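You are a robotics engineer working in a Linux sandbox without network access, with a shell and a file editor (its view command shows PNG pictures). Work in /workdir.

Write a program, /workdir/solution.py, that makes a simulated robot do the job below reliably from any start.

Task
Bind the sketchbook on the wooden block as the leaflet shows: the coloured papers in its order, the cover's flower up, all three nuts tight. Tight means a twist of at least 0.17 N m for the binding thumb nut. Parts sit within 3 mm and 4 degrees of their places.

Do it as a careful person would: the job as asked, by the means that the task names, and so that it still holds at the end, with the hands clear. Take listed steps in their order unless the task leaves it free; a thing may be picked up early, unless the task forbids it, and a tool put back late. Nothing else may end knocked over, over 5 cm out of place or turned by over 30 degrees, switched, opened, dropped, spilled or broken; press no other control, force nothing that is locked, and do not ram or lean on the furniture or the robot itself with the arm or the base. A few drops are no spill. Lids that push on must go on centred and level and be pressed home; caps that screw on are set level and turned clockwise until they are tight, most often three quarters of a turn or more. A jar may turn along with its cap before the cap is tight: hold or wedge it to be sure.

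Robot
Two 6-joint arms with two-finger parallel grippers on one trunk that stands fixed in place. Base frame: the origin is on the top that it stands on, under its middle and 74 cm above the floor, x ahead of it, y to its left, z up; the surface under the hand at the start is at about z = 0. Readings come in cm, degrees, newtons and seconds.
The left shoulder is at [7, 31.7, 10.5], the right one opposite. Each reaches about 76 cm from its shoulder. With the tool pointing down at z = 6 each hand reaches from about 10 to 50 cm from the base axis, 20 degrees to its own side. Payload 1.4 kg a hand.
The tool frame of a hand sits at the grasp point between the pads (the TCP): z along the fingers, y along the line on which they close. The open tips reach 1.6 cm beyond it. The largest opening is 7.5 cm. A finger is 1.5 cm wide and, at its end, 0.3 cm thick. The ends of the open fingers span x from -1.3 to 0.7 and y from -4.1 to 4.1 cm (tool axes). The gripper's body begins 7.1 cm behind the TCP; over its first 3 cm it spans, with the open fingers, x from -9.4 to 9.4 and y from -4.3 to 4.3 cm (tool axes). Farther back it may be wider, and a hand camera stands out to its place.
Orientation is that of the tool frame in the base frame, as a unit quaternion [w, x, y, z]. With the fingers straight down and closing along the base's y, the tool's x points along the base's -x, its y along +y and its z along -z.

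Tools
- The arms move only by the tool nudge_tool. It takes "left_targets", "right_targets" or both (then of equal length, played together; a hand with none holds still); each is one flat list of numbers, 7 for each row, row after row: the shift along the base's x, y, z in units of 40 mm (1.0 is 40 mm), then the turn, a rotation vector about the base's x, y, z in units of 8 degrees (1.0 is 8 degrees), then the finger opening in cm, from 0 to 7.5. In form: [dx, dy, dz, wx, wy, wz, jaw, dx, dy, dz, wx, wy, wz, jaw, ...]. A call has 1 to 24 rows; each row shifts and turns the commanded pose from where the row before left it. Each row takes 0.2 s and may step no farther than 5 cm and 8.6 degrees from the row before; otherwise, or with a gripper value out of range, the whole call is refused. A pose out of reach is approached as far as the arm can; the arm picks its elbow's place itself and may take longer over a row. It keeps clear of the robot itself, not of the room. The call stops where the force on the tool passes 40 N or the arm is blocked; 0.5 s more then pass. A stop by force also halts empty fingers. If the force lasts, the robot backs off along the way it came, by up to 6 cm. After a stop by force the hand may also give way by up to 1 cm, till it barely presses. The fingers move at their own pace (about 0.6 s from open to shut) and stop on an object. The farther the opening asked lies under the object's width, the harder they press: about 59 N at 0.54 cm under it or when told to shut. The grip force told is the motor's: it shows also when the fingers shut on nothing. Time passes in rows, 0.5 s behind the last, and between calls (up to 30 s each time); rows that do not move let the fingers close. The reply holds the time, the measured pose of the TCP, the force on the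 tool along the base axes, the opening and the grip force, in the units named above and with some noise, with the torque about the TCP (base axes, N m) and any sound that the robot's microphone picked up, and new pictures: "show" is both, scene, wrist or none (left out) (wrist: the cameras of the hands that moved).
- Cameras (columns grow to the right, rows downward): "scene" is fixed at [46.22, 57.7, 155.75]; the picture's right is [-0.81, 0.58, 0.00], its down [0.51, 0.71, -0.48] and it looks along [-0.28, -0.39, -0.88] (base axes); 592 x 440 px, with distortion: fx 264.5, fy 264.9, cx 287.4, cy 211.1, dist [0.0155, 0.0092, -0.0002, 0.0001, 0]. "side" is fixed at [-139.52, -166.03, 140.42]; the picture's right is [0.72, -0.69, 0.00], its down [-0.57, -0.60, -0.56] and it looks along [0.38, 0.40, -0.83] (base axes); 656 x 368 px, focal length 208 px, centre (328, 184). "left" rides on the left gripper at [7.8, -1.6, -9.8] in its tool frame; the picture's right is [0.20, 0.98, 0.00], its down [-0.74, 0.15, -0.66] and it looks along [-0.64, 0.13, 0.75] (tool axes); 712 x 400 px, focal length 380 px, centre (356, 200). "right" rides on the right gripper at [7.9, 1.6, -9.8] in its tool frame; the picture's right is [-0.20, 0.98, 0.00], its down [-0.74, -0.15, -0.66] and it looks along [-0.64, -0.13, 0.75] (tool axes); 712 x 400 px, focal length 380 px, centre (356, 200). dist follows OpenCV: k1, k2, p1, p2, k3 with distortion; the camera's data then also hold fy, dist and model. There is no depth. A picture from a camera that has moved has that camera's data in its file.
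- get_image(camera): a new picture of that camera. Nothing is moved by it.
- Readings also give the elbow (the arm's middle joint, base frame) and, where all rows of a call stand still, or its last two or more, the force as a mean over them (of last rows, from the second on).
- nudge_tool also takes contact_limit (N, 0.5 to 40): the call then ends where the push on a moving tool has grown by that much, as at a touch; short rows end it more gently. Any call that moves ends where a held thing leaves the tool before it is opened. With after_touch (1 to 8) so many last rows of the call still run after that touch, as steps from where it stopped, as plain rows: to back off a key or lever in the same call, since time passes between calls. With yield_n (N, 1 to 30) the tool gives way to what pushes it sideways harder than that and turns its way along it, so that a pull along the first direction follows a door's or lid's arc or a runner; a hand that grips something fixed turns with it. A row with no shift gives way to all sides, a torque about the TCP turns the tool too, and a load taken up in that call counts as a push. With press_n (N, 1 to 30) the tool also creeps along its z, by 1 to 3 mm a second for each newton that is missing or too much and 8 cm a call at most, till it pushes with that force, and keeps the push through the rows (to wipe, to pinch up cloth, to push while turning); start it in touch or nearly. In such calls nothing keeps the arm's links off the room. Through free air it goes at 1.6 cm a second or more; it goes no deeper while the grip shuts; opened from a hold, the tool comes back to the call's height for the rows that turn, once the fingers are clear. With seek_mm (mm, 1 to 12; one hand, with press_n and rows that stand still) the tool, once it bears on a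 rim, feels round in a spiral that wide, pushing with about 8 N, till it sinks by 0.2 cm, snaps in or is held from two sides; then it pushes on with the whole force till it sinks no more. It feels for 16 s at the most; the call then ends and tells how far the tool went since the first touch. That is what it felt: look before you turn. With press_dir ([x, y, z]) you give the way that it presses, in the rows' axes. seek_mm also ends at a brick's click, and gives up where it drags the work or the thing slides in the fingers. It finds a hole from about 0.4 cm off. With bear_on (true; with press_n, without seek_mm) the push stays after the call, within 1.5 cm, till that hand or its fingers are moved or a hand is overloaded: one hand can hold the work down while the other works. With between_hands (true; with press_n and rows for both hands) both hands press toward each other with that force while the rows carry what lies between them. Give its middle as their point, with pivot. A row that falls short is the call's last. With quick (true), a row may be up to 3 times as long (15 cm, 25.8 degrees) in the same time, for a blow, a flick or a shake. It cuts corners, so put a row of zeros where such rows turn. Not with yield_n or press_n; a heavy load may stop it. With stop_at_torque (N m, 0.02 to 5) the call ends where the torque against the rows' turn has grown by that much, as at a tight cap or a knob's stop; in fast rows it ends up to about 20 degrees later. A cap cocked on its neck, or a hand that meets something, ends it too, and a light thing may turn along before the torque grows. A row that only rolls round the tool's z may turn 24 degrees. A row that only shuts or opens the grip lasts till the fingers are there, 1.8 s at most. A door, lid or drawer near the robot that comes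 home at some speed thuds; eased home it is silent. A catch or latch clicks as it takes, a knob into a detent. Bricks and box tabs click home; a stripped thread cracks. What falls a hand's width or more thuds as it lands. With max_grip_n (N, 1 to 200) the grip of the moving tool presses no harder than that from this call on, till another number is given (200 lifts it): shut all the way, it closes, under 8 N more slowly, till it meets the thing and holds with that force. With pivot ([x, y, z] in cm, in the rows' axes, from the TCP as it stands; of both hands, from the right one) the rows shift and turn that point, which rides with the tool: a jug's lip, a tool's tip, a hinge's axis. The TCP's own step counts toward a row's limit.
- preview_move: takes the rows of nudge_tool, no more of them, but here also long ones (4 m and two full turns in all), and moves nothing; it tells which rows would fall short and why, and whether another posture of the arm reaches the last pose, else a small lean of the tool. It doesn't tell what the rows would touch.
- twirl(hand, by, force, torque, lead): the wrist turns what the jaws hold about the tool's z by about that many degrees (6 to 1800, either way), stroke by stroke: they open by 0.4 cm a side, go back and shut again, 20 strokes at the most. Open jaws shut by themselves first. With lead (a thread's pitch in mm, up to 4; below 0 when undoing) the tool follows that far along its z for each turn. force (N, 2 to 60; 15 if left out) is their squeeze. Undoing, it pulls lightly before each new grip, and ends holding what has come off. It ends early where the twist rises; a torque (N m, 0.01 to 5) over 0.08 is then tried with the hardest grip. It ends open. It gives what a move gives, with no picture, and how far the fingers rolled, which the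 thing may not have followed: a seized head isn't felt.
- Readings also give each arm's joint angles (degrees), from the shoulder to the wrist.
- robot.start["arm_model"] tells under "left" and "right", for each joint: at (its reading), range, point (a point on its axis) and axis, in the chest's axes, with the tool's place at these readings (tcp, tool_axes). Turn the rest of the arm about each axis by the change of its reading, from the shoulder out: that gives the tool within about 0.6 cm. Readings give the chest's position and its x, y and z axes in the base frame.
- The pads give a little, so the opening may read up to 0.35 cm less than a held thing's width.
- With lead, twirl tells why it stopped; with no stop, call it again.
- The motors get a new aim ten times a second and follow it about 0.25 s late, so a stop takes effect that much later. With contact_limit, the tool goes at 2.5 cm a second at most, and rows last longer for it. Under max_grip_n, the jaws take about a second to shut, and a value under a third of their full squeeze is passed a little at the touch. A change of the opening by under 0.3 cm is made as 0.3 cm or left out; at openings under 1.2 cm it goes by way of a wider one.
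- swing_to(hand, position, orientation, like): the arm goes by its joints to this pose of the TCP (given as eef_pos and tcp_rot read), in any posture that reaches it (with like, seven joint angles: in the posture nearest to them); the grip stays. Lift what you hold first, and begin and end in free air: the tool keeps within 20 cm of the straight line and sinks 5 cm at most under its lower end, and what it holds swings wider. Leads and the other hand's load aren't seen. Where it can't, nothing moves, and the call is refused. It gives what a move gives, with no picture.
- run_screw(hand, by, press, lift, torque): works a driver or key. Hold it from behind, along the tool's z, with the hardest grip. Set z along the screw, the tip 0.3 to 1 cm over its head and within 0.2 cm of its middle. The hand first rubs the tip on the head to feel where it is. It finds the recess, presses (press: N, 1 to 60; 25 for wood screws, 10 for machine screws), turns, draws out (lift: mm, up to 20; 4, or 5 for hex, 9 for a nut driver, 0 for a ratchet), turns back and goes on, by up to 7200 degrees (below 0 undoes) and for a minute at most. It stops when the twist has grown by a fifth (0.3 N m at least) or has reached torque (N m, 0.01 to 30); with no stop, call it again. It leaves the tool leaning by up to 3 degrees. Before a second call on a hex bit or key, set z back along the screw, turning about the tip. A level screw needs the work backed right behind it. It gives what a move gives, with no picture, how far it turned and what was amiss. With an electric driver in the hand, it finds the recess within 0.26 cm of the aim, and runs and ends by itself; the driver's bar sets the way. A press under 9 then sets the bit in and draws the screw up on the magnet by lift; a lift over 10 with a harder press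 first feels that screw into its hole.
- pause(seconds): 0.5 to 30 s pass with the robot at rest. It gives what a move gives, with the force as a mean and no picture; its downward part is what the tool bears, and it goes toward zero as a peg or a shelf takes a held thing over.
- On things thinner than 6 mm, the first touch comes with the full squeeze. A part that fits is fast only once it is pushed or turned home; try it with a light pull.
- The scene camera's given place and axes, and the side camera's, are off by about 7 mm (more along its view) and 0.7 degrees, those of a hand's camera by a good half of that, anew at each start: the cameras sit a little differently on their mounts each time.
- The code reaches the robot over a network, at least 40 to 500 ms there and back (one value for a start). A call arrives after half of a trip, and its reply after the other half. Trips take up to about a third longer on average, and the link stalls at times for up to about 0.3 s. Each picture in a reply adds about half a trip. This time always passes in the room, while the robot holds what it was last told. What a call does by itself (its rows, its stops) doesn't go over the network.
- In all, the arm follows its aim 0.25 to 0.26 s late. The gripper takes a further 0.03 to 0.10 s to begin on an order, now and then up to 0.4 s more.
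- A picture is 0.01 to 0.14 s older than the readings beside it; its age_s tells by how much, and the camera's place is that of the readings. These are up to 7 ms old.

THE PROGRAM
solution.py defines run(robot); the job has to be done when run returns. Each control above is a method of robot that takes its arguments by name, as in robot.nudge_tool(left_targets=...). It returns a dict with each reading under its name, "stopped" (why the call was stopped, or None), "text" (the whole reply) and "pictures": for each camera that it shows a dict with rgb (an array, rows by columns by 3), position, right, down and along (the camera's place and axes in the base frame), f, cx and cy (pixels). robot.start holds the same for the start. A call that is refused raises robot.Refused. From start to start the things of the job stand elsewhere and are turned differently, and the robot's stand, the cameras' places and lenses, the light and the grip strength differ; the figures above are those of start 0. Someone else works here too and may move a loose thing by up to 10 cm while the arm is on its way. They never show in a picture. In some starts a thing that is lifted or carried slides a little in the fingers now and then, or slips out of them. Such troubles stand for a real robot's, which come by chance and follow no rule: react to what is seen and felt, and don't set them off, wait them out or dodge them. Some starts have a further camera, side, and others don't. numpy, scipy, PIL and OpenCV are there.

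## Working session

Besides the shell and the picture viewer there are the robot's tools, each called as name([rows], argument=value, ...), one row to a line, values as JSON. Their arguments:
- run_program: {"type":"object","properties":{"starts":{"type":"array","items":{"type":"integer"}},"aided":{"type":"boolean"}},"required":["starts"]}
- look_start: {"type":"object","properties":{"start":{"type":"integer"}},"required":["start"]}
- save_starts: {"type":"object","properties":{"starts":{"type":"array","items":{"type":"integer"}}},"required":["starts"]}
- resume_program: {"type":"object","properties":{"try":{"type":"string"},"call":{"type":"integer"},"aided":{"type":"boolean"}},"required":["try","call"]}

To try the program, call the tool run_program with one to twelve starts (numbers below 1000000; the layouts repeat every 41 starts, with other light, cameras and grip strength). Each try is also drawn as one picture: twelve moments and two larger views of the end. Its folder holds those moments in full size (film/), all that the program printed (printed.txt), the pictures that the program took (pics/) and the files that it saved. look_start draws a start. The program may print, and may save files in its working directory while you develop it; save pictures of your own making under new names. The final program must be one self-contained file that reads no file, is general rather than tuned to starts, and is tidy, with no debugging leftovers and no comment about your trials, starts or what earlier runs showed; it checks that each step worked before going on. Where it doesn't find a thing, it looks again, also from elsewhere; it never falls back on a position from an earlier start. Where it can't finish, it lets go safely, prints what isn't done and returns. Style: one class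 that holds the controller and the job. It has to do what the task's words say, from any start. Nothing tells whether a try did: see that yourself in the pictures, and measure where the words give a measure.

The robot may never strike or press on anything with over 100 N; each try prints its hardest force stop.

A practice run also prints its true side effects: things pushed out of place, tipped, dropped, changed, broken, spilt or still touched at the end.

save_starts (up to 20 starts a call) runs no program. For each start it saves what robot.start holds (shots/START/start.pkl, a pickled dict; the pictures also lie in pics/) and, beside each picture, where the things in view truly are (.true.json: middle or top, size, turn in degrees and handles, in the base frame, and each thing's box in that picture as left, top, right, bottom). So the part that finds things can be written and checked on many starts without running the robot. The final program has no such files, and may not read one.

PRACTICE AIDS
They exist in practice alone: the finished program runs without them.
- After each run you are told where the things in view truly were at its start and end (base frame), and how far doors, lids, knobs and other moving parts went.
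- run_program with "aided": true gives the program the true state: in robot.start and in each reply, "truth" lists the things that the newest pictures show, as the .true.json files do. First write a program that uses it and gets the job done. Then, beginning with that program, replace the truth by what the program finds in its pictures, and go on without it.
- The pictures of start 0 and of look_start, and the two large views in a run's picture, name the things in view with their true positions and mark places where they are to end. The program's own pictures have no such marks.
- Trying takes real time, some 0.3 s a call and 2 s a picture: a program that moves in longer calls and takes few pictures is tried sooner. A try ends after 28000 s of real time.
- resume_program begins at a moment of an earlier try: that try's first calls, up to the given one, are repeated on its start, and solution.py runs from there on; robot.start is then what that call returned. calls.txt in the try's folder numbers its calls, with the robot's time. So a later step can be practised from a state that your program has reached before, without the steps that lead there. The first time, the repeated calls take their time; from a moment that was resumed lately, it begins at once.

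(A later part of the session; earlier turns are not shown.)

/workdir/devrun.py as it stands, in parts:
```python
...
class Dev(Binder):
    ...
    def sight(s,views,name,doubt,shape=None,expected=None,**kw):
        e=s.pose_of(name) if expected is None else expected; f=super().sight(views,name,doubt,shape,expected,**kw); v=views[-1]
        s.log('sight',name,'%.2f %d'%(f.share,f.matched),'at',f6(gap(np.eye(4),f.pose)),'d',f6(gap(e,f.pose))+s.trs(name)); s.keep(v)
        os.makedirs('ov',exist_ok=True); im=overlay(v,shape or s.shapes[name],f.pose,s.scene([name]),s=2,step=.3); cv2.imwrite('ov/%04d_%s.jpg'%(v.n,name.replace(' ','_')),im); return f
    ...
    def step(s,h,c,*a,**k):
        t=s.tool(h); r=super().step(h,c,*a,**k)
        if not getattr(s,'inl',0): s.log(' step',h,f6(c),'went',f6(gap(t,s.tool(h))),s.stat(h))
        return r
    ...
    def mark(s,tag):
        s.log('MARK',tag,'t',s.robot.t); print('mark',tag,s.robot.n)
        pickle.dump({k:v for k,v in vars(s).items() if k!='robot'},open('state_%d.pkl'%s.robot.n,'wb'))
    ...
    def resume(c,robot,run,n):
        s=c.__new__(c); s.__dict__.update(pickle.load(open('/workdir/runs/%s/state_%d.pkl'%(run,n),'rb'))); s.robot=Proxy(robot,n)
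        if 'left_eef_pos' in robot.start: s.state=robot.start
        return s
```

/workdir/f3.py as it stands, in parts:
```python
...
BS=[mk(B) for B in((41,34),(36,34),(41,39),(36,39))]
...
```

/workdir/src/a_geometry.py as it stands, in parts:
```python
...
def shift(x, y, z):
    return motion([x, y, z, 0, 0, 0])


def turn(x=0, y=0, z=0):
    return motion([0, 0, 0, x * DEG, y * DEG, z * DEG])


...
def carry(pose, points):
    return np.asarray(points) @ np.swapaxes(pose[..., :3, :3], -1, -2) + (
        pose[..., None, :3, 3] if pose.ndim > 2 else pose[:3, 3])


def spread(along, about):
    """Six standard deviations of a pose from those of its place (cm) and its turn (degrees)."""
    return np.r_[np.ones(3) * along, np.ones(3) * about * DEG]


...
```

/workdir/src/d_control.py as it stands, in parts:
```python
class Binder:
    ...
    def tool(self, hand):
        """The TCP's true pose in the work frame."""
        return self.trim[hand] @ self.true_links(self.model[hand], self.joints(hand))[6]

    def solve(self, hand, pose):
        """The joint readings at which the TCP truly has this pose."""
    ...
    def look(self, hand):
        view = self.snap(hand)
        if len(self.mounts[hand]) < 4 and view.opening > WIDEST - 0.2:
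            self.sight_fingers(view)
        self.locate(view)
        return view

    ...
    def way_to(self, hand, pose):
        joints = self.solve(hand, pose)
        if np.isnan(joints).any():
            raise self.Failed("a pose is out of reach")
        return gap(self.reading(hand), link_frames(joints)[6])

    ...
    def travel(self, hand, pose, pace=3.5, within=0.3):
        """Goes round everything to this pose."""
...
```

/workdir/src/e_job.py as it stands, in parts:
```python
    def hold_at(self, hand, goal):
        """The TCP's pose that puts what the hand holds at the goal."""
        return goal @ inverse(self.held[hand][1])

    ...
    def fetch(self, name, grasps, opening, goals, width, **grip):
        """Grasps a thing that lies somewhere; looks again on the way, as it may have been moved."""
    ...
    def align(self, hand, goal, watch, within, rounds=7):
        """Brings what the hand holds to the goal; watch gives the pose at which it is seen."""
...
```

```bash
cd /workdir; R=$(ls -d runs/* | tail -1); echo $R; grep -E "sight|!!|MARK|vias to.*[1-9]\.[0-9]s" $R/dev.log | cut -c1-190 | tail -70
```

```text
runs/011_start2
275 sight pink paper 0.98 179 at [-2.24 -0.07 8.63 | -0.28 2.01 0.01] d [-0.08 0.03 0.02 | -0.11 0.01 0.03] truth [-2.2  0.   8.5] y-90 t2
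278 sight pink paper 0.99 201 at [-2.24 -0.19 7.58 | -0.22 0.13 -0.13] d [-0.04 -0.13 0.13 | -0.22 0.13 -0.07] truth [-2.2 -0.1  7.4] y-90 t0
279 MARK pink paper t 486.1
283 sight blue paper 0.92 217 at [-7.19 -25.51 6.81 | 0.05 89.80 -0.04] d [0.01 -0.01 0.01 | 0.01 -0.20 -0.06] truth [ -7.2 -25.5   6.8] y90 t90
295 sight blue paper 0.98 191 at [-2.05 -16.16 23.98 | -4.47 19.21 29.30] d [-0.12 -0.02 0.10 | 0.20 -0.23 -0.01] truth [ -2.  -16.2  23.9] y119 t160
307 sight bar 0.80 110 at [2.59 -0.05 5.91 | -0.33 -0.78 0.27] d [-0.01 0.01 -0.00 | 0.01 -0.65 0.34] truth [ 2.6 -0.1  8. ] y90 t0
310 sight blue paper 0.99 186 at [-1.89 0.02 13.97 | -0.04 1.61 -2.28] d [0.33 0.10 -0.03 | 0.18 -0.24 -2.45] truth [-1.8  0.1 13.9] y88 t178
312 sight blue paper 0.98 183 at [-2.06 -0.17 12.38 | -0.30 1.63 -0.33] d [0.01 -0.07 -0.06 | -0.20 -0.14 -0.03] truth [-2.  -0.1 12.4] y90 t178
314 sight blue paper 0.98 183 at [-2.16 -0.17 12.31 | -0.07 1.62 -0.01] d [0.05 0.03 0.07 | 0.02 0.13 -0.08] truth [-2.1 -0.1 12.3] y90 t178
315 sight blue paper 0.98 183 at [-2.15 -0.18 12.30 | -0.06 1.61 -0.02] d [0.00 -0.00 -0.01 | 0.01 -0.01 -0.01] truth [-2.1 -0.1 12.3] y90 t178
317 sight blue paper 0.99 186 at [-2.24 -0.07 11.39 | 0.19 2.06 0.32] d [0.06 -0.02 0.02 | 0.15 0.14 0.01] truth [-2.2  0.  11.4] y90 t178
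319 sight blue paper 0.98 184 at [-2.21 -0.10 10.17 | 0.11 1.74 0.24] d [0.07 -0.08 0.06 | 0.03 -0.30 -0.06] truth [-2.2  0.  10.1] y90 t178
321 sight blue paper 0.97 179 at [-2.26 -0.07 9.35 | -0.26 1.83 0.39] d [-0.14 0.06 -0.03 | -0.09 -0.09 0.01] truth [-2.2  0.   9.3] y90 t178
324 sight blue paper 0.97 199 at [-2.29 -0.19 8.02 | -0.27 -0.05 0.08] d [-0.08 -0.12 0.07 | -0.27 -0.06 -0.19] truth [-2.2 -0.1  7.9] y90 t180
325 MARK blue paper t 563.6
328 sight green paper 0.95 234 at [-3.21 25.50 6.80 | -127.13 0.07 127.38] d [-0.01 -0.00 -0.00 | -0.00 0.11 -0.05] truth [-3.2 25.5  6.8] y90 t90
343 sight green paper 0.99 205 at [-2.15 -16.38 23.92 | -4.79 19.42 29.50] d [-0.15 -0.36 -0.07 | 0.43 0.09 -0.39] truth [ -2.1 -16.4  23.9] y-60 t20
354 sight bar 0.76 96 at [2.59 -0.01 5.91 | -0.32 -1.23 0.37] d [0.00 0.04 0.00 | 0.01 -0.45 0.10] truth [ 2.6 -0.1  8. ] y90 t0
356 sight green paper 0.97 179 at [-2.60 0.06 13.84 | -0.69 3.72 0.68] d [-0.23 -0.05 -0.04 | 0.32 0.24 0.04] truth [-2.5  0.1 13.8] y-89 t4
358 sight green paper 0.99 185 at [-2.33 0.08 12.53 | -0.10 3.58 0.41] d [-0.08 0.03 0.05 | -0.10 0.12 0.15] truth [-2.3  0.1 12.5] y-90 t3
360 sight green paper 0.99 184 at [-2.31 -0.04 12.24 | 0.03 3.72 0.34] d [0.04 -0.03 -0.02 | 0.27 0.05 -0.08] truth [-2.2  0.  12.2] y-90 t3
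361 sight green paper 0.99 184 at [-2.30 -0.05 12.24 | 0.07 3.70 0.33] d [0.01 -0.00 -0.00 | 0.04 -0.02 -0.01] truth [-2.2  0.  12.2] y-90 t3
363 sight green paper 0.96 178 at [-2.28 -0.12 11.53 | -0.13 3.31 0.33] d [-0.02 -0.04 -0.16 | -0.28 0.06 0.01] truth [-2.2 -0.1 11.5] y-90 t3
365 sight green paper 0.97 180 at [-2.26 -0.08 11.48 | 0.27 3.06 0.32] d [0.03 0.02 0.16 | 0.18 -0.29 -0.01] truth [-2.2 -0.1 11.4] y-90 t3
367 sight green paper 0.98 182 at [-2.22 -0.05 10.40 | -0.10 3.20 0.29] d [0.01 -0.01 0.00 | 0.03 -0.13 -0.04] truth [-2.1  0.  10.4] y-90 t3
369 sight green paper 0.98 181 at [-2.22 -0.09 9.73 | -0.24 3.28 0.30] d [0.03 -0.01 0.02 | 0.00 -0.01 0.01] truth [-2.1 -0.1  9.7] y-90 t3
372 sight green paper 0.97 201 at [-2.31 -0.15 8.49 | -0.31 0.22 0.06] d [-0.10 -0.11 0.04 | -0.31 0.22 -0.31] truth [-2.2 -0.1  8.4] y-90 t0
373 MARK green paper t 646.2
377 sight brown paper 0.91 226 at [0.83 -25.54 6.81 | -0.01 89.63 0.03] d [0.03 -0.04 0.01 | 0.02 -0.37 0.02] truth [  0.8 -25.5   6.8] y90 t90
391 sight brown paper 0.99 200 at [-2.32 -16.01 23.98 | -4.97 19.02 29.75] d [-0.30 -0.01 -0.01 | 0.24 -0.23 -0.05] truth [ -2.2 -16.1  24. ] y120 t160
400 sight bar 0.56 64 at [2.58 -0.10 5.90 | -0.32 -0.90 0.55] d [-0.01 -0.09 -0.01 | 0.00 0.33 0.18] truth [ 2.6 -0.1  8. ] y90 t0
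403 sight brown paper 1.00 186 at [-2.58 0.14 14.28 | -0.21 5.80 0.82] d [-0.30 0.20 -0.03 | 0.08 -0.29 0.08] truth [-2.5  0.1 14.3] y91 t174
405 sight brown paper 0.99 185 at [-2.20 -0.20 12.83 | 0.59 5.72 0.51] d [-0.01 -0.04 0.04 | 0.21 -0.25 0.08] truth [-2.1 -0.2 12.8] y91 t174
407 sight brown paper 0.99 185 at [-2.11 -0.22 12.70 | 0.41 5.85 0.20] d [0.06 -0.03 -0.01 | -0.05 0.03 -0.09] truth [-2.  -0.2 12.7] y90 t174
408 sight brown paper 0.99 185 at [-2.10 -0.22 12.70 | 0.38 5.87 0.20] d [0.00 0.00 0.00 | -0.03 0.02 0.01] truth [-2.  -0.2 12.7] y90 t174
410 sight brown paper 0.95 179 at [-2.12 -0.25 11.56 | -0.45 6.41 0.19] d [0.14 -0.08 -0.07 | -0.15 -0.03 -0.14] truth [-2.  -0.2 11.6] y90 t173
412 sight brown paper 0.95 179 at [-2.23 -0.09 11.81 | 0.29 5.99 0.68] d [-0.02 0.01 0.07 | 0.11 -0.19 0.00] truth [-2.1 -0.1 11.8] y91 t173
414 sight brown paper 0.88 165 at [-2.21 -0.05 10.76 | -0.34 6.01 0.63] d [0.05 -0.01 0.02 | -0.31 -0.10 0.02] truth [-2.1 -0.1 10.8] y91 t173
416 sight brown paper 0.92 171 at [-2.23 -0.20 9.77 | 0.55 6.44 0.48] d [0.08 -0.05 0.01 | 0.34 0.21 -0.17] truth [-2.1 -0.2  9.7] y91 t173
419 sight brown paper 0.97 202 at [-2.33 -0.15 8.97 | -0.15 -0.23 -0.17] d [-0.12 0.00 0.02 | -0.15 -0.23 -0.72] truth [-2.2 -0.1  8.9] y90 t180
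420 MARK brown paper t 724.8
423 sight front cover 0.94 217 at [-7.22 25.51 6.80 | 127.07 -0.01 -127.43] d [-0.02 0.01 -0.00 | -0.03 0.16 0.02] truth [-7.2 25.5  6.8] y90 t90
436 sight front cover 0.98 196 at [-2.31 -16.39 23.84 | -4.49 19.30 29.00] d [-0.23 -0.25 -0.07 | 0.55 -0.24 -0.25] truth [ -2.2 -16.5  23.9] y-61 t20
446 sight bar 0.70 71 at [2.54 -0.09 5.90 | -0.31 -0.48 0.31] d [-0.04 0.01 0.00 | 0.01 0.42 -0.24] truth [ 2.6 -0.1  8. ] y90 t0
449 sight front cover 0.96 180 at [-2.47 0.13 14.47 | 0.34 7.17 -1.28] d [-0.13 0.06 -0.12 | -0.36 0.02 -1.79] truth [-2.3  0.1 14.5] y-91 t7
451 sight front cover 0.98 184 at [-2.01 -0.34 12.64 | 0.54 6.41 -0.20] d [0.01 -0.03 -0.03 | 0.32 -0.58 0.12] truth [-1.8 -0.3 12.6] y-90 t7
453 sight front cover 0.96 180 at [-2.09 -0.17 12.27 | -0.58 7.14 0.08] d [0.13 -0.05 -0.08 | -0.37 0.14 -0.15] truth [-1.9 -0.2 12.3] y-90 t8
455 sight front cover 0.99 186 at [-2.21 -0.02 12.33 | -0.55 7.78 0.51] d [-0.00 0.04 -0.06 | -0.41 0.44 -0.01] truth [-2.1  0.  12.4] y-89 t8
457 sight front cover 0.99 186 at [-2.22 -0.05 12.55 | -0.28 7.78 0.53] d [0.06 -0.03 0.05 | 0.20 0.05 -0.04] truth [-2.1 -0.1 12.6] y-89 t8
458 sight front cover 0.98 185 at [-2.22 -0.05 12.55 | -0.28 7.75 0.53] d [0.00 -0.00 0.00 | -0.00 -0.03 -0.01] truth [-2.1 -0.1 12.6] y-89 t8
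460 sight front cover 0.98 184 at [-2.19 -0.10 12.10 | 0.12 7.39 0.19] d [0.18 -0.08 0.11 | -0.05 -0.18 -0.03] truth [-2.1 -0.1 12.1] y-90 t8
462 sight front cover 0.97 182 at [-2.21 -0.12 11.95 | 0.53 6.85 0.30] d [-0.02 0.01 0.03 | 0.07 -0.02 0.01] truth [-2.1 -0.1 12. ] y-90 t7
464 sight front cover 0.94 175 at [-2.23 -0.13 11.63 | 0.49 6.93 0.28] d [0.02 -0.02 -0.00 | 0.30 -0.13 -0.09] truth [-2.1 -0.1 11.6] y-90 t7
466 sight front cover 0.91 171 at [-2.21 -0.11 10.56 | -0.25 7.54 0.17] d [-0.01 -0.02 -0.03 | -0.01 0.22 0.03] truth [-2.1 -0.1 10.6] y-90 t8
468 sight front cover 0.92 170 at [-2.27 -0.17 10.15 | 0.21 7.43 0.26] d [-0.06 0.04 -0.06 | 0.21 -0.04 -0.03] truth [-2.1 -0.2 10.2] y-90 t8
471 sight front cover 0.97 202 at [-2.36 -0.12 9.31 | -0.21 -0.07 -0.17] d [-0.10 -0.00 -0.04 | -0.21 -0.07 -0.48] truth [-2.2 -0.1  9.3] y-90 t0
472 MARK front cover t 809.9
475 sight bar 0.70 67 at [2.54 -0.09 5.90 | -0.30 -0.53 -0.10] d [-0.00 0.00 -0.00 | 0.01 -0.05 -0.41] truth [ 2.6 -0.1  8. ] y90 t0
475 MARK posts t 812.0
479 sight strip 0.95 148 at [-15.41 -26.93 2.19 | 0.91 0.14 -179.81] d [0.09 0.07 0.04 | 0.09 -0.58 0.18] truth [-15.5 -27.    2.2] y-90 t0
484 sight strip 0.97 161 at [-15.41 -26.98 2.22 | 1.89 0.02 -179.72] d [-0.01 -0.05 0.03 | -0.07 -0.63 0.08] truth [-15.5 -27.    2.2] y-90 t0
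494 sight strip 0.96 98 at [2.28 -0.20 13.06 | -0.29 2.39 -0.49] d [-0.08 -0.07 -0.05 | 0.09 1.75 -0.40] truth [ 2.3 -0.4 13. ] y89 t1
496 sight strip 0.96 98 at [2.30 -0.27 11.87 | 0.06 0.14 -0.35] d [-0.00 -0.01 0.06 | -0.21 0.32 0.03] truth [ 2.4 -0.2 11.8] y90 t3
498 sight strip 0.96 98 at [2.54 0.13 11.89 | 0.45 0.33 -0.09] d [0.00 0.06 -0.10 | 0.28 0.40 -0.12] truth [ 2.6 -0.2 12. ] y90 t3
499 sight strip 0.95 97 at [2.54 0.13 11.88 | 0.50 0.36 -0.09] d [-0.00 0.00 -0.01 | 0.04 0.02 -0.00] truth [ 2.6 -0.2 12. ] y90 t3
501 sight strip 0.96 98 at [2.49 -0.12 11.11 | 0.07 0.10 -0.03] d [-0.01 -0.04 0.06 | -0.23 0.00 0.08] truth [ 2.5 -0.1 11.1] y90 t4
503 sight strip 0.92 88 at [2.53 0.29 9.84 | -0.23 -0.11 0.38] d [-0.02 0.13 -0.05 | 0.01 0.04 0.11] truth [2.6 0.  9.9] y90 t4
508 sight bar 0.74 62 at [2.59 -0.06 5.89 | -0.31 -0.27 -0.01] d [0.05 0.03 -0.01 | -0.00 0.26 0.09] truth [ 2.6 -0.1  8. ] y90 t0
508 sight strip 0.80 184 at [2.53 -0.02 9.73 | -0.14 -0.09 0.08] d [0.04 0.05 -0.02 | -0.14 -0.09 0.17] truth [2.6 0.  9.7] y90 t0
508 MARK strip t 865.2
```

```bash
cd /workdir/runs/011_start2 && ls -l --time-style=full-iso state_* | awk '{print $7,$9}'; ls -l --time-style=full-iso views | awk '{print $7,$9}' | sed -n '2,16p;90,104p'; ls pics | grep -c png; ls -l --time-style=full-iso ../009_start*/state_* | awk '{print $7,$9}'; grep -E "!!|stopped" dev.log | head; sed -n '/MARK blue/,/MARK green/p' dev.log | grep -v sight | cut -c1-150
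```

```text
12:19:58.007416355 state_172.pkl
12:23:00.027231436 state_224.pkl
12:25:55.721747757 state_279.pkl
12:28:10.535692299 state_325.pkl
12:30:33.088432658 state_373.pkl
12:32:59.873823945 state_420.pkl
12:35:45.109775934 state_472.pkl
12:35:49.066512192 state_475.pkl
12:37:17.313780342 state_508.pkl
12:17:10.167908455 0124.pkl
12:18:02.104010966 0137.pkl
12:18:45.054235957 0148.pkl
12:18:57.310717650 0151.pkl
12:19:02.035464171 0153.pkl
12:19:06.024711445 0155.pkl
12:19:08.062078371 0156.pkl
12:19:11.900852701 0158.pkl
12:19:16.004345216 0160.pkl
12:19:22.337351163 0162.pkl
12:19:29.312033016 0164.pkl
12:19:35.602940000 0166.pkl
12:19:40.476721723 0168.pkl
12:19:52.126450642 0171.pkl
12:20:11.245731289 0176.pkl
12:35:11.557683629 0462.pkl
12:35:16.014616911 0464.pkl
12:35:21.853774822 0466.pkl
12:35:26.473775043 0468.pkl
12:35:39.791808311 0471.pkl
12:35:49.047504053 0475.pkl
12:36:02.714507789 0479.pkl
12:36:09.569315693 0484.pkl
12:36:41.267497247 0494.pkl
12:36:45.659510232 0496.pkl
12:36:50.092213277 0498.pkl
12:36:53.090659355 0499.pkl
12:36:57.312544656 0501.pkl
12:37:05.068065173 0503.pkl
12:37:17.299436099 0508.pkl
103
11:55:23.045660144 ../009_start10/state_33.pkl
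11:56:44.387041322 ../009_start10/state_68.pkl
11:59:04.617728932 ../009_start2/state_121.pkl
11:55:11.579605739 ../009_start2/state_34.pkl
11:56:31.845589994 ../009_start2/state_70.pkl
11:55:10.322629156 ../009_start4/state_34.pkl
11:56:03.451436164 ../009_start4/state_60.pkl
325 MARK blue paper t 563.6
326  jaws left 2.6 F[ 1.  0. -0.] T[-0.02 -0.02  0.02] w2.64 g 0.1
326  route left 0 vias to [ 25.  11.  87.  63.  32. -61.] 0.0s
328 locate left 0.76 410  [0.00 0.02 0.02 | -0.06 -0.05 0.08]
332  line left [-3.2 19.7 11.1] err [0.00 0.06 -0.07 | -0.24 -0.11 -0.17] F[ 1. -0. -1.] T[0.02 0.03 0.01] w2.64 room 38
333  jaws left 0 F[2. 0. 1.] T[-0.02 -0.01  0.  ] w0.42 g 58.0
334  line left [-3.51 19.7  14.88] err [0.00 -0.02 -0.22 | -0.36 -0.24 0.10] F[-1.  0. -2.] T[ 0.02 -0.01  0.  ] w0.42 room 32
335  line left [-5.1  19.7  16.91] err [-0.11 -0.05 0.12 | -0.09 0.53 0.25] F[3. 1. 0.] T[-0.02  0.02 -0.01] w0.42 room 37
336  line left [-6.3  19.7  20.61] err [-0.03 0.01 -0.16 | -0.15 -0.10 -0.15] F[ 1.  0. -0.] T[-0.06 -0.02  0.02] w0.42 room 38
337  line left [-8.26 19.7  25.26] err [-0.04 -0.00 0.04 | -0.03 0.30 0.21] F[-0. -1. -2.] T[-0.01  0.02  0.  ] w0.42 room 39
337  route left 0 vias to [-49. -45. 137.  18.  40.  61.] 0.1s
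340  line left [ -8.4  -13.    25.42] err [-0.04 0.01 -0.02 | 0.11 0.01 0.10] F[-0.  0.  1.] T[ 0.01  0.07 -0.04] w0.42 room 38
341  jaws right 2.6 F[-1. -1. -1.] T[0.   0.04 0.02] w2.62 g 0.1
341  route right 0 vias to [36. 19. 72. 19. 40. 95.] 0.0s
343 locate right 0.88 411  [-0.06 0.01 -0.01 | 0.08 -0.01 0.05]
343  route right 1 vias to [ 43.  -5. 115.  -0.  10.  98.] 0.0s
345  line right [ -6.85 -26.43  27.14] err [0.14 0.10 -0.04 | 0.20 0.16 0.16] F[0. 1. 1.] T[-0.02  0.01 -0.02] w2.62 room 20
347  line right [ -4.   -22.63  25.58] err [-0.01 0.02 -0.06 | -0.06 0.29 0.02] F[-2. -2. -0.] T[-0.01  0.02  0.01] w2.62 room 20
348  jaws right 0 F[1. 1. 1.] T[-0.02  0.06  0.03] w0.42 g 58.5
349  jaws left 2.6 F[ 0. -1.  1.] T[0.07 0.02 0.03] w2.62 g 0.1
350  step left [-4.30 0.49 1.24 | 0.00 0.00 0.00] went [-4.01 0.25 1.61 | 0.10 -1.11 -0.27] F[ 1. -0. -0.] T[-0.06 -0.03 -0.04] w2.62
350  route left 1 vias to [  29.   -1.   89.   65.  -25. -102.] 0.1s
353  jaws left 7.5 F[1. 1. 1.] T[0.01 0.02 0.01] w7.50 g 0.0
354 locate left 0.70 582 NO [0.00 0.00 0.00 | 0.00 0.00 0.00]
354  route right 0 vias to [ 73.  47.  85. -35. -50.  98.] 0.0s
357  step right [0.26 -0.03 -1.57 | 0.67 -0.27 -0.33] went [0.31 0.02 -1.44 | 0.68 -0.26 -0.43] F[-1. -1. -0.] T[-0.07  0.06  0.01] w0.42
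359  step right [0.02 -0.06 -0.14 | 0.06 -0.09 -0.03] went [-0.02 -0.09 -0.25 | -0.13 0.09 0.01] F[-2. -2.  2.] T[-0.08  0.04  0.01] w0.42
362  step right [-0.00 0.04 -0.75 | -0.07 -0.25 0.04] went [0.04 -0.03 -0.58 | 0.08 -0.45 -0.02] F[0. 3. 0.] T[-0.07  0.06  0.02] w0.42
364  step right [-0.01 0.07 -0.03 | 0.08 0.10 0.02] went [-0.02 0.02 -0.23 | 0.22 0.04 -0.00] F[-1. -4.  0.] T[-0.05  0.04 -0.02] w0.42
366  line right [-6.99 -4.52 10.73] err [0.04 -0.01 0.06 | -0.12 -0.12 -0.03] F[-0. -1. -0.] T[ 0.    0.03 -0.03] w0.42 room 20
368  line right [-6.99 -4.51 10.04] err [0.01 -0.04 0.07 | -0.23 -0.16 -0.07] F[-1.  0.  1.] T[-0.05  0.01  0.01] w0.42 room 20
370  jaws right 1.2 F[-1. -2.  1.] T[-0.03  0.03  0.01] w1.23 g 1.1
371  step right [-5.09 -2.06 0.30 | 0.00 0.00 0.00] went [-5.03 -2.03 0.16 | 0.13 0.06 0.18] F[ 0.  2. -1.] T[-0.04  0.03  0.03] w1.21
372  route right 0 vias to [ 25. -25. 120.  15.   0.  90.] 0.0s
373 MARK green paper t 646.2
```

View /workdir/runs/011_start2/ov/0508_strip.jpg

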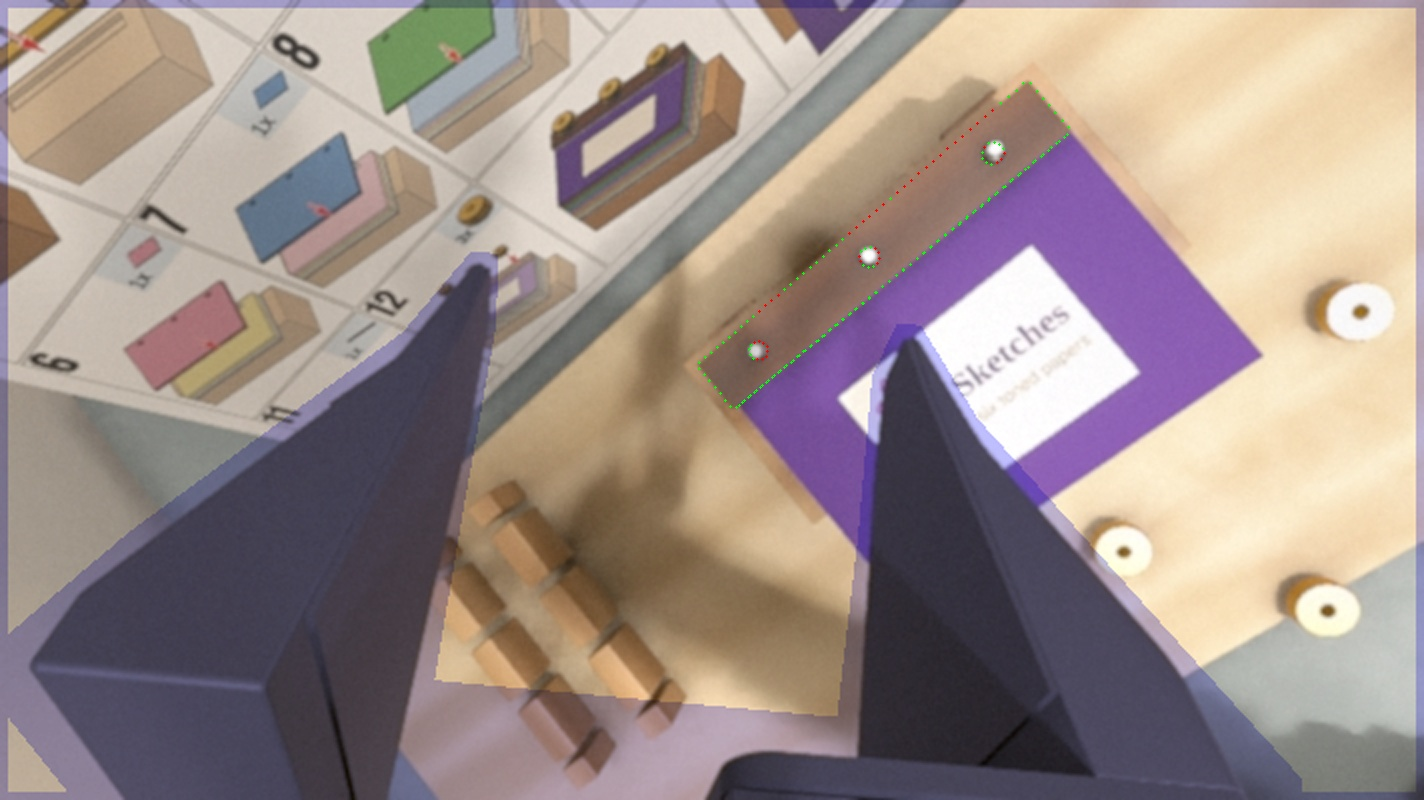

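```bash
cd /workdir && cat > g6.py <<'E'
from f4 import *
for f in sorted(glob.glob('runs/009*/state_*.pkl'))+['runs/011_start2/state_508.pkl']: 
    d=pickle.load(open(f,'rb')); print(f,d['model'][LEFT][3:6]/DEG,d['model'][LEFT][6:18])
for b,B in zip(BS,((41,34),(36,34),(41,39),(36,39))):
  for py in (0,):
    for lean in (0,10,-10):
      out=[]
      for yaw in range(-150,151,30):
        T=shift(2.7,py,10.75)@turn(z=yaw)@DOWN@turn(y=lean)@shift(0,0,-FINGERTIP); q=b.solve(LEFT,T); out.append('%d:%.0f/%.0f'%(yaw,q[3],q[5]))
      print(B,py,lean,' '.join(out))
E
python g6.py; ls runs/011_start2/film; python - <<'E'
import cv2
im=cv2.imread('/workdir/runs/011_start2/film.png'); print(im.shape)
E
```

```text
runs/009_start10/state_33.pkl [ 0.05 -0.99  0.2 ] [ 0.    0.43  0.45 -0.23 -0.94  0.92  0.    0.02  0.07  0.64  0.54  0.44]
runs/009_start10/state_68.pkl [-0.   -1.03  0.21] [ 0.    0.64 -0.16  0.41 -0.93  0.96  0.    0.02  0.04  0.49  0.5   0.43]
runs/009_start2/state_121.pkl [-0.02 -1.21 -0.17] [-0.    0.22  0.73  1.55  0.25  1.26  0.    0.06  0.02  0.75  0.58  0.67]
runs/009_start2/state_34.pkl [ 0.03 -1.17 -0.17] [-0.    0.46  0.16  1.89  0.2   1.23 -0.    0.04  0.03  0.74  0.72  0.64]
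runs/009_start2/state_70.pkl [-0.02 -1.2  -0.22] [-0.    0.13  0.79  1.22  0.27  1.21 -0.    0.06  0.08  0.93  0.52  0.67]
runs/009_start4/state_34.pkl [-0.03 -1.39 -0.81] [-0.    0.44  0.61  1.37  2.24  0.96 -0.    0.03  0.06  0.62  0.76  0.44]
runs/009_start4/state_60.pkl [-0.04 -1.38 -0.75] [-0.    0.31  0.84  1.02  2.22  0.99  0.    0.05  0.09  0.84  0.61  0.51]
runs/011_start2/state_508.pkl [-0.01 -1.21 -0.13] [-0.    0.25  0.6   1.75  0.23  1.31  0.    0.05  0.01  0.55  0.71  0.83]
(41, 34) 0 0 -150:77/153 -120:78/120 -90:80/89 -60:83/60 -30:85/32 0:86/5 30:86/-21 60:84/-49 90:81/-77 120:79/-108 150:77/-140
(41, 34) 0 10 -150:64/151 -120:70/116 -90:79/85 -60:89/56 -30:99/30 0:106/5 30:103/-20 60:93/-45 90:83/-73 120:73/-103 150:66/-136
(41, 34) 0 -10 -150:90/156 -120:87/125 -90:82/94 -60:77/64 -30:73/35 0:71/6 30:72/-23 60:75/-52 90:80/-82 120:85/-113 150:89/-143
(36, 34) 0 0 -150:75/154 -120:76/120 -90:76/89 -60:78/60 -30:79/33 0:80/6 30:79/-20 60:78/-47 90:77/-76 120:76/-106 150:75/-138
(36, 34) 0 10 -150:64/151 -120:68/115 -90:75/84 -60:83/56 -30:89/30 0:92/6 30:91/-19 60:86/-43 90:79/-70 120:71/-100 150:66/-134
(36, 34) 0 -10 -150:87/156 -120:83/126 -90:78/95 -60:73/65 -30:69/35 0:67/7 30:68/-22 60:71/-51 90:76/-81 120:81/-111 150:85/-142
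(41, 39) 0 0 -150:77/161 -120:78/128 -90:80/97 -60:83/67 -30:86/39 0:88/12 30:88/-15 60:86/-42 90:83/-70 120:80/-100 150:78/-132
(41, 39) 0 10 -150:64/160 -120:69/125 -90:77/92 -60:88/63 -30:100/36 0:nan/nan 30:112/-14 60:98/-39 90:87/-66 120:76/-96 150:68/-128
(41, 39) 0 -10 -150:92/163 -120:89/133 -90:84/102 -60:79/72 -30:75/42 0:72/13 30:72/-16 60:75/-45 90:80/-75 120:85/-105 150:89/-136
(36, 39) 0 0 -150:75/163 -120:76/130 -90:77/98 -60:78/68 -30:79/41 0:81/14 30:81/-13 60:80/-40 90:78/-68 120:77/-97 150:76/-129
(36, 39) 0 10 -150:63/162 -120:67/125 -90:74/93 -60:81/64 -30:89/37 0:94/12 30:94/-12 60:89/-37 90:82/-63 120:74/-92 150:67/-124
(36, 39) 0 -10 -150:88/165 -120:85/134 -90:80/104 -60:75/73 -30:71/44 0:68/15 30:68/-14 60:71/-43 90:75/-72 120:80/-103 150:85/-134
00_0s.png
01_45s.png
02_76s.png
03_112s.png
04_165s.png
05_208s.png
06_291s.png
07_365s.png
08_500s.png
09_692s.png
10_772s.png
11_866s.png
(1000, 1280, 3)
```

```bash
cd /workdir && cat > solution.py <<'E'
import sys; sys.path.insert(0,'/workdir')
from devrun import *
class A(Dev):
    def find(s,name):
        s.poses[name]=shift(*(np.array({'nut0':[26.8,33.8,1.5],'nut1':[29.8,21,1.5],'nut2':[20.2,29,1.5]}[name])-s.B()))
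def run(robot):
    s=A.resume(robot,'011_start2',508)
    try:
        for n in('nut0','nut1','nut2'): s.shapes[n]=NUT; s.find(n)
        name='nut0'
        G=shift(0,0,-0.42)@DOWN@turn(y=-8)@shift(0,0,-FINGERTIP)
        s.fetch(name,[(abs(f)/200,f,G) for f in range(-180,180,15)],4.2,[],2.4,max_grip_n=25)
        s.mark('held')
        tip=carry(s.poses['bar'],[0,0,POST_TOP]); on=shift(*tip)@shift(0,0,NUT_HEIGHT/2)@turn(z=75)
        s.travel(LEFT,s.hold_at(LEFT,shift(0,0,2.5)@on),pace=2.5)
        def watch():
            v=s.look(LEFT); s.poses['bar']=s.sight([v],'bar',spread((0.05,0.05,0.02),(0.1,0.3,0.3))).pose
            return s.sight([v],name,spread(0.1,(0.7,0.7,0.01)),step=.12).pose
        s.align(LEFT,shift(0,0,2)@on,watch,.15)
        tip=carry(s.poses['bar'],[0,0,POST_TOP]); on=shift(*tip)@shift(0,0,NUT_HEIGHT/2)@turn(z=75)
        s.align(LEFT,shift(0,0,.35)@on,watch,.05)
        s.mark('above')
        for k in range(4):
            s.step(LEFT,np.array([0,0,-.2,0,0,0]),pace=.1); watch()
        s.mark('down')
        for k in range(5):
            T=shift(*tip)@turn(z=-28)@shift(*-tip)@s.tool(LEFT)
            s.step(LEFT,s.way_to(LEFT,T),press_n=3,press_dir=[0,0,-1]); watch()
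        s.mark('turned')
    except Exception: traceback.print_exc(limit=-2,file=sys.stdout)
E
(for i in $(seq 1 100); do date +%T; top -bn1 | sed -n '3p;8,10p'; sleep 20; done > top.log 2>&1 &)
```

```text
(no output)
```

resume_program(try="011_start2", call=508, aided=true)

```text
start 2: the program ran to its end; ended at 972 s after 78 calls; force stops 1, the hardest at 42 N; side effects: binding nut is still touched; picture: runs/012_start2/film.png
truly, at the start (base frame, cm): post bar middle [22.2, 66.4, 3.5], turned -132.0 degrees; back cover middle [37.8, 8.5, 6.8], turned 90.0 degrees; white paper block middle [41.8, 59.5, 6.8], turned 90.0 degrees; yellow paper block middle [45.8, 8.5, 6.8], turned 90.0 degrees; pink paper block middle [45.8, 59.5, 6.8], turned 90.0 degrees; blue paper block middle [33.8, 8.5, 6.8], turned 90.0 degrees; green paper block middle [37.8, 59.5, 6.8], turned 90.0 degrees; brown paper block middle [41.8, 8.5, 6.8], turned 90.0 degrees; front cover middle [33.8, 59.5, 6.8], turned 90.0 degrees; spine strip middle [25.5, 7.0, 2.2], turned -90.0 degrees; binding thumb nut middle [29.8, 21.0, 1.5], turned -48.0 degrees; binding thumb nut middle [20.2, 29.0, 1.5], turned 28.0 degrees; binding thumb nut middle [26.8, 33.8, 1.5], turned -8.0 degrees; yellow t-shirt middle [43.7, -21.0, 2.2], its own corners (two of the hem, then the upper outer ends) [[38.7, -23.3, 0.3], [44.1, -20.4, 0.2], [46.9, -27.2, 0.1], [39.3, -9.5, 0.1]], the middle of its top edge [48.2, -17.5, 0.2], 22% lying open; bookbinding board middle [35.0, 34.0, 2.0], turned -90.0 degrees; binding block middle [41.0, 34.0, 3.4], turned -90.0 degrees
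truly, at the end (base frame, cm): post bar middle [44.2, 33.9, 8.1], turned 90.0 degrees; back cover middle [39.0, 33.9, 6.1], turned 90.0 degrees; white paper block middle [45.4, 19.8, 4.0], turned -93.0 degrees; yellow paper block middle [39.2, 33.8, 7.0], turned 91.0 degrees; pink paper block middle [39.3, 33.9, 7.5], turned -89.0 degrees; blue paper block middle [40.4, -6.5, 1.1], turned -177.0 degrees; green paper block middle [39.4, 33.9, 8.0], turned -89.0 degrees; brown paper block middle [30.0, 26.0, 5.8], turned 78.0 degrees; front cover middle [21.6, 24.9, 1.8], turned -103.0 degrees; spine strip middle [39.4, 33.9, 8.5], turned 76.0 degrees; binding thumb nut middle [15.4, 29.0, 0.6], turned 159.0 degrees; binding thumb nut middle [44.0, 34.7, 10.9], turned 10.0 degrees; binding block middle [41.0, 34.0, 3.4], turned -90.0 degrees; bookbinding board middle [35.0, 34.0, 2.0], turned -90.0 degrees; bookbinding leaflet middle [61.5, 40.1, 13.3], turned -90.0 degrees; yellow t-shirt middle [43.7, -21.4, 2.2], its own corners (two of the hem, then the upper outer ends) [[38.5, -23.5, 0.4], [44.1, -20.5, 0.2], [46.9, -27.2, 0.1], [39.2, -12.3, 0.9]], the middle of its top edge [48.2, -17.6, 0.2], 21% lying open
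mark held 548
mark above 568
mark down 576
mark turned 586
```

```bash
cd /workdir; R=$(ls -d runs/* | tail -1); echo $R; cut -c1-230 $R/dev.log | tail -80; sed -n 51,60p top.log
```

```text
runs/012_start2
556 sight bar 0.00 0 at [2.55 -0.04 5.90 | -0.25 -0.32 -0.07] d [0.00 -0.00 -0.00 | -0.00 0.00 -0.00] truth [ 3.2 -0.1  8.1] y90 t9
556 sight nut0 0.62 42 at [2.62 -0.11 11.41 | 0.42 0.05 75.05] d [-0.01 -0.03 0.06 | 0.34 -0.06 -0.00] truth [-25.6  -5.    0.6] y159 t180 [ 2.6 -0.2 11.5] y153 t1
557   !! nudge_tool None ['stops so far: 1, the hardest at 42 N']
557  step left [-0.06 0.09 0.10 | -0.18 -0.19 -0.04] went [-0.02 0.07 0.02 | -0.00 -0.01 0.16] F[ 0.  0. -2.] T[ 0.   -0.02  0.03] w2.27
558 locate left 0.51 208 NO [0.00 -0.00 0.00 | 0.00 0.00 0.00]
558 sight bar 0.02 1 at [2.54 -0.04 5.90 | -0.25 -0.33 -0.06] d [-0.01 0.00 -0.00 | -0.00 -0.01 0.00] truth [ 3.2 -0.1  8.1] y90 t9
558 sight nut0 0.65 44 at [2.61 -0.04 11.43 | 0.46 -0.05 75.21] d [0.01 0.01 -0.00 | 0.09 -0.04 -0.00] truth [-25.6  -5.    0.6] y159 t180 [ 2.6 -0.2 11.5] y153 t0
559   !! nudge_tool None ['stops so far: 1, the hardest at 42 N']
559  step left [-0.05 0.04 0.09 | -0.24 -0.16 -0.16] went [-0.05 0.07 0.21 | -0.23 -0.46 -0.03] F[5. 0. 0.] T[0.03 0.08 0.01] w2.27
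560 locate left 0.49 203 NO [0.00 0.00 0.00 | 0.00 0.00 -0.00]
560 sight bar 0.13 7 at [2.57 -0.10 5.90 | -0.23 -0.27 -0.21] d [0.02 -0.06 -0.01 | 0.02 0.06 -0.15] truth [ 3.2 -0.1  8.1] y90 t9
560 sight nut0 0.66 44 at [2.47 0.00 11.60 | -0.10 -0.43 75.18] d [-0.10 -0.02 -0.04 | 0.04 -0.14 -0.00] truth [-25.6  -5.    0.6] y159 t180 [ 2.5 -0.2 11.6] y153 t0
561   !! nudge_tool None ['stops so far: 1, the hardest at 42 N']
561  step left [0.05 0.01 -0.04 | -0.11 0.26 -0.13] went [-0.00 0.00 0.07 | 0.16 -0.02 -0.00] F[-2. -0. -1.] T[0.01 0.02 0.01] w2.27
562 locate left 0.53 215 NO [0.00 -0.00 0.00 | 0.00 0.00 0.00]
562 sight bar 0.08 4 at [2.63 -0.06 5.90 | -0.24 -0.11 -0.16] d [0.06 0.03 0.01 | -0.00 0.16 0.05] truth [ 3.2 -0.1  8.1] y90 t9
562 sight nut0 0.65 44 at [2.56 0.05 11.70 | 0.19 -0.37 75.18] d [0.09 0.04 0.03 | 0.02 0.23 0.00] truth [-25.6  -5.    0.6] y159 t180 [ 2.6 -0.2 11.8] y153 t0
563   !! nudge_tool None ['stops so far: 1, the hardest at 42 N']
563  step left [-0.01 -0.02 -0.10 | -0.24 0.12 -0.13] went [0.04 0.03 -0.08 | -0.05 0.27 -0.30] F[-3. -0. -2.] T[ 0.03 -0.01  0.03] w2.27
564 locate left 0.54 222 NO [0.00 0.00 0.00 | -0.00 0.00 0.00]
564 sight bar 0.22 11 at [2.74 -0.02 5.91 | -0.25 0.24 -0.57] d [0.11 0.04 0.01 | -0.02 0.34 -0.42] truth [ 3.2 -0.1  8.1] y90 t9
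564 sight nut0 0.65 44 at [2.64 0.09 11.64 | 0.36 -0.10 74.87] d [0.05 0.01 0.01 | 0.02 0.02 0.00] truth [-25.6  -5.    0.6] y159 t180 [ 2.7 -0.2 11.8] y153 t0
565   !! nudge_tool None ['stops so far: 1, the hardest at 42 N']
565  step left [-0.08 -0.05 -0.06 | -0.23 -0.09 0.08] went [-0.16 -0.06 -0.16 | -0.32 0.02 0.16] F[3. 0. 1.] T[0.03 0.02 0.  ] w2.27
566 locate left 0.51 206 NO [0.00 -0.00 0.00 | 0.00 0.00 0.00]
566 sight bar 0.18 9 at [2.80 -0.06 5.91 | -0.26 0.41 -0.33] d [0.06 -0.04 -0.01 | -0.01 0.17 0.24] truth [ 3.2 -0.1  8.1] y90 t9
566 sight nut0 0.62 42 at [2.42 0.01 11.48 | -0.02 -0.06 75.03] d [-0.07 -0.01 -0.00 | 0.02 -0.21 -0.00] truth [-25.6  -5.    0.6] y159 t180 [ 2.4 -0.2 11.5] y153 t0
567   !! nudge_tool None ['stops so far: 1, the hardest at 42 N']
567  step left [0.08 -0.00 0.05 | -0.02 0.04 -0.02] went [0.08 -0.05 0.06 | 0.06 -0.25 -0.02] F[-2. -1. -1.] T[ 0.03 -0.01  0.01] w2.27
568 locate left 0.55 225 NO [0.00 0.00 0.00 | 0.00 0.00 0.00]
568 sight bar 0.30 16 at [2.86 -0.08 5.91 | -0.24 0.59 -0.65] d [0.06 -0.03 -0.00 | 0.02 0.19 -0.33] truth [ 3.2 -0.1  8.1] y90 t9
568 sight nut0 0.62 42 at [2.50 0.01 11.52 | -0.14 -0.35 75.02] d [0.00 0.04 -0.02 | 0.02 -0.03 0.00] truth [-25.6  -5.    0.6] y159 t180 [ 2.5 -0.2 11.6] y153 t0
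568 MARK above t 947.5
569   !! nudge_tool None ['stops so far: 1, the hardest at 42 N']
569  step left [0.00 0.00 -0.20 | 0.00 0.00 0.00] went [0.04 0.04 -0.04 | -0.00 0.00 0.00] F[-0.  0.  0.] T[-0.02  0.03  0.  ] w2.27
570 locate left 0.52 209 NO [0.00 -0.00 0.00 | -0.00 -0.00 -0.00]
570 sight bar 0.26 13 at [2.85 -0.11 5.88 | -0.29 0.56 -0.82] d [-0.02 -0.03 -0.02 | -0.05 -0.03 -0.16] truth [ 3.2 -0.1  8.1] y90 t9
570 sight nut0 0.60 41 at [2.54 0.03 11.48 | -0.07 -0.23 75.02] d [-0.01 -0.01 0.00 | -0.02 0.13 0.00] truth [-25.6  -5.    0.6] y159 t180 [ 2.6 -0.2 11.6] y153 t0
571   !! nudge_tool None ['stops so far: 1, the hardest at 42 N']
571  step left [0.00 0.00 -0.20 | 0.00 0.00 0.00] went [-0.00 -0.05 -0.29 | 0.10 0.07 0.00] F[ 1. -1.  1.] T[0.01 0.06 0.02] w2.27
572 locate left 0.58 234 NO [0.00 -0.00 0.00 | 0.00 0.00 0.00]
572 sight bar 0.25 13 at [2.85 -0.18 5.87 | -0.30 0.60 -0.94] d [0.01 -0.06 -0.01 | -0.00 0.04 -0.12] truth [ 3.2 -0.1  8.1] y90 t9
572 sight nut0 0.63 43 at [2.55 -0.02 11.17 | -0.11 -0.30 75.02] d [0.01 -0.02 -0.01 | -0.10 -0.02 -0.00] truth [-25.6  -5.    0.6] y159 t180 [ 2.5 -0.2 11.3] y153 t0
573   !! nudge_tool None ['stops so far: 1, the hardest at 42 N']
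573  step left [0.00 0.00 -0.20 | 0.00 0.00 0.00] went [0.01 0.09 -0.20 | -0.10 -0.07 -0.00] F[2. 0. 0.] T[-0.01  0.   -0.04] w2.27
574 locate left 0.54 217 NO [0.00 -0.00 -0.00 | 0.00 -0.00 0.00]
574 sight bar 0.23 12 at [2.84 -0.20 5.85 | -0.35 0.60 -0.94] d [-0.02 -0.02 -0.02 | -0.05 -0.01 -0.00] truth [ 3.2 -0.1  8.1] y90 t9
574 sight nut0 0.60 40 at [2.58 0.03 10.97 | -0.22 -0.38 75.02] d [0.03 -0.05 -0.02 | -0.04 -0.07 -0.00] truth [-25.6  -5.    0.6] y159 t180 [ 2.6 -0.2 11.1] y153 t0
575   !! nudge_tool None ['stops so far: 1, the hardest at 42 N']
575  step left [0.00 0.00 -0.20 | 0.00 0.00 0.00] went [0.01 -0.02 -0.14 | 0.00 0.00 -0.00] F[2. 1. 4.] T[ 0.03 -0.02  0.  ] w2.27
576 locate left 0.51 203 NO [0.00 -0.00 0.00 | 0.00 0.00 -0.00]
576 sight bar 0.21 11 at [2.85 -0.18 5.86 | -0.34 0.62 -1.12] d [0.02 0.02 0.01 | 0.01 0.03 -0.18] truth [ 3.2 -0.1  8.1] y90 t9
576 sight nut0 0.60 41 at [2.60 0.04 10.84 | -0.09 -0.35 75.02] d [0.04 -0.02 -0.01 | 0.03 0.03 0.00] truth [-25.6  -5.    0.6] y159 t180 [ 2.6 -0.2 11. ] y153 t0
576 MARK down t 957.2
577   !! nudge_tool None ['stops so far: 1, the hardest at 42 N']
577  step left [-0.12 -0.06 -0.02 | 0.91 0.09 -28.00] went [-0.11 0.14 -0.12 | 0.33 -0.11 -27.46] F[2. 2. 8.] T[ 0.06 -0.03  0.04] w2.27
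578 locate left 0.47 279 NO [0.00 0.00 0.00 | 0.00 -0.00 0.00]
578 sight bar 0.50 16 at [2.83 -0.19 5.86 | -0.33 0.54 -1.12] d [-0.02 -0.01 0.00 | 0.01 -0.08 -0.01] truth [ 3.2 -0.1  8.1] y90 t9
578 sight nut0 0.68 46 at [2.56 0.07 10.74 | 0.34 -1.61 47.56] d [-0.02 -0.14 0.02 | 0.71 -0.78 0.00] truth [-25.6  -5.    0.6] y159 t180 [ 2.5  0.1 10.9] y125 t3
579   !! nudge_tool None ['stops so far: 1, the hardest at 42 N']
579  step left [-0.06 -0.02 -0.01 | 0.90 0.08 -27.99] went [0.07 0.26 0.00 | 0.61 0.30 -28.16] F[-3.  1.  5.] T[0.02 0.01 0.05] w2.24
580 locate left 0.51 267 NO [0.00 0.00 0.00 | 0.00 -0.00 -0.00]
580 sight bar 0.51 31 at [2.82 -0.15 5.85 | -0.36 0.47 -1.28] d [-0.02 0.04 -0.01 | -0.04 -0.07 -0.15] truth [ 3.1 -0.1  8.1] y90 t9
580 sight nut0 0.63 43 at [2.81 0.32 10.73 | 0.24 0.68 19.40] d [0.04 -0.09 -0.01 | -0.49 1.13 0.01] truth [-25.6  -5.    0.6] y159 t180 [ 2.6  0.4 10.9] y97 t3
581   !! nudge_tool None ['stops so far: 1, the hardest at 42 N']
581  step left [0.04 -0.06 -0.00 | 0.89 0.07 -27.99] went [0.08 0.15 -0.03 | 0.90 0.54 -27.83] F[-0.  1.  5.] T[ 0.02 -0.04  0.07] w2.24
582 locate left 0.32 73 NO [0.00 -0.00 0.00 | -0.00 0.00 -0.00]
582 sight bar 0.35 23 at [2.82 -0.18 5.86 | -0.36 0.54 -1.10] d [0.00 -0.03 0.01 | 0.00 0.07 0.17] truth [ 3.2 -0.1  8.1] y90 t9
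582 sight nut0 0.69 46 at [2.97 0.37 10.68 | 1.13 -0.16 -8.44] d [0.06 -0.10 -0.03 | -0.22 0.11 0.00] truth [-25.6  -5.    0.6] y159 t180 [ 2.7  0.5 10.9] y68 t4
583   !! nudge_tool None ['stops so far: 1, the hardest at 42 N']
583  step left [0.11 -0.10 0.01 | 0.89 0.04 -27.98] went [0.16 0.24 0.01 | 1.11 1.11 -28.04] F[-3.  2.  2.] T[ 0.01 -0.06  0.04] w2.24
584 locate left 0.37 143 NO [0.00 0.00 0.00 | 0.00 0.00 0.00]
584 sight bar 0.38 28 at [2.77 -0.24 5.83 | -0.39 0.40 -0.66] d [-0.05 -0.06 -0.03 | -0.03 -0.14 0.44] truth [ 3.2 -0.1  8.1] y90 t10
584 sight nut0 0.71 48 at [2.99 0.50 10.78 | 1.75 0.40 -36.50] d [-0.08 -0.10 0.07 | -0.58 -0.03 -0.00] truth [-25.6  -5.    0.6] y159 t180 [ 2.9  0.7 10.9] y39 t5
585   !! nudge_tool None ['stops so far: 1, the hardest at 42 N']
585  step left [0.22 -0.18 0.02 | 0.89 0.02 -27.98] went [0.22 0.04 -0.02 | 1.02 1.58 -27.92] F[-1.  4.  2.] T[ 0.04 -0.03  0.05] w2.22
586 locate left 0.44 258 NO [0.00 0.00 0.00 | 0.00 0.00 -0.00]
586 sight bar 0.42 16 at [2.80 -0.13 5.83 | -0.43 0.50 -0.81] d [0.03 0.11 0.00 | -0.04 0.10 -0.15] truth [ 3.2 -0.1  8.1] y90 t10
586 sight nut0 0.64 43 at [3.09 0.55 10.83 | 1.54 -0.22 -64.48] d [-0.15 -0.00 0.15 | -2.24 -1.01 -0.06] truth [-25.6  -5.    0.6] y159 t180 [ 3.   0.7 10.9] y10 t7
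586 MARK turned t 971.0
12:42:28
%Cpu(s):  0.0 us,  2.4 sy,  0.0 ni, 97.6 id,  0.0 wa,  0.0 hi,  0.0 si,  0.0 st 
    1 root      10 -10   65084  12984   9928 S   0.0   0.3   0:22.77 process_a+
    2 root      20   0       0      0      0 S   0.0   0.0   0:00.00 kthreadd
    3 root      20   0       0      0      0 S   0.0   0.0   0:00.00 pool_work+
12:42:49
%Cpu(s):  0.0 us,  0.0 sy,  0.0 ni,100.0 id,  0.0 wa,  0.0 hi,  0.0 si,  0.0 st 
    1 root      10 -10   65088  12988   9928 S   0.0   0.3   0:22.82 process_a+
    2 root      20   0       0      0      0 S   0.0   0.0   0:00.00 kthreadd
    3 root      20   0       0      0      0 S   0.0   0.0   0:00.00 pool_work+
```

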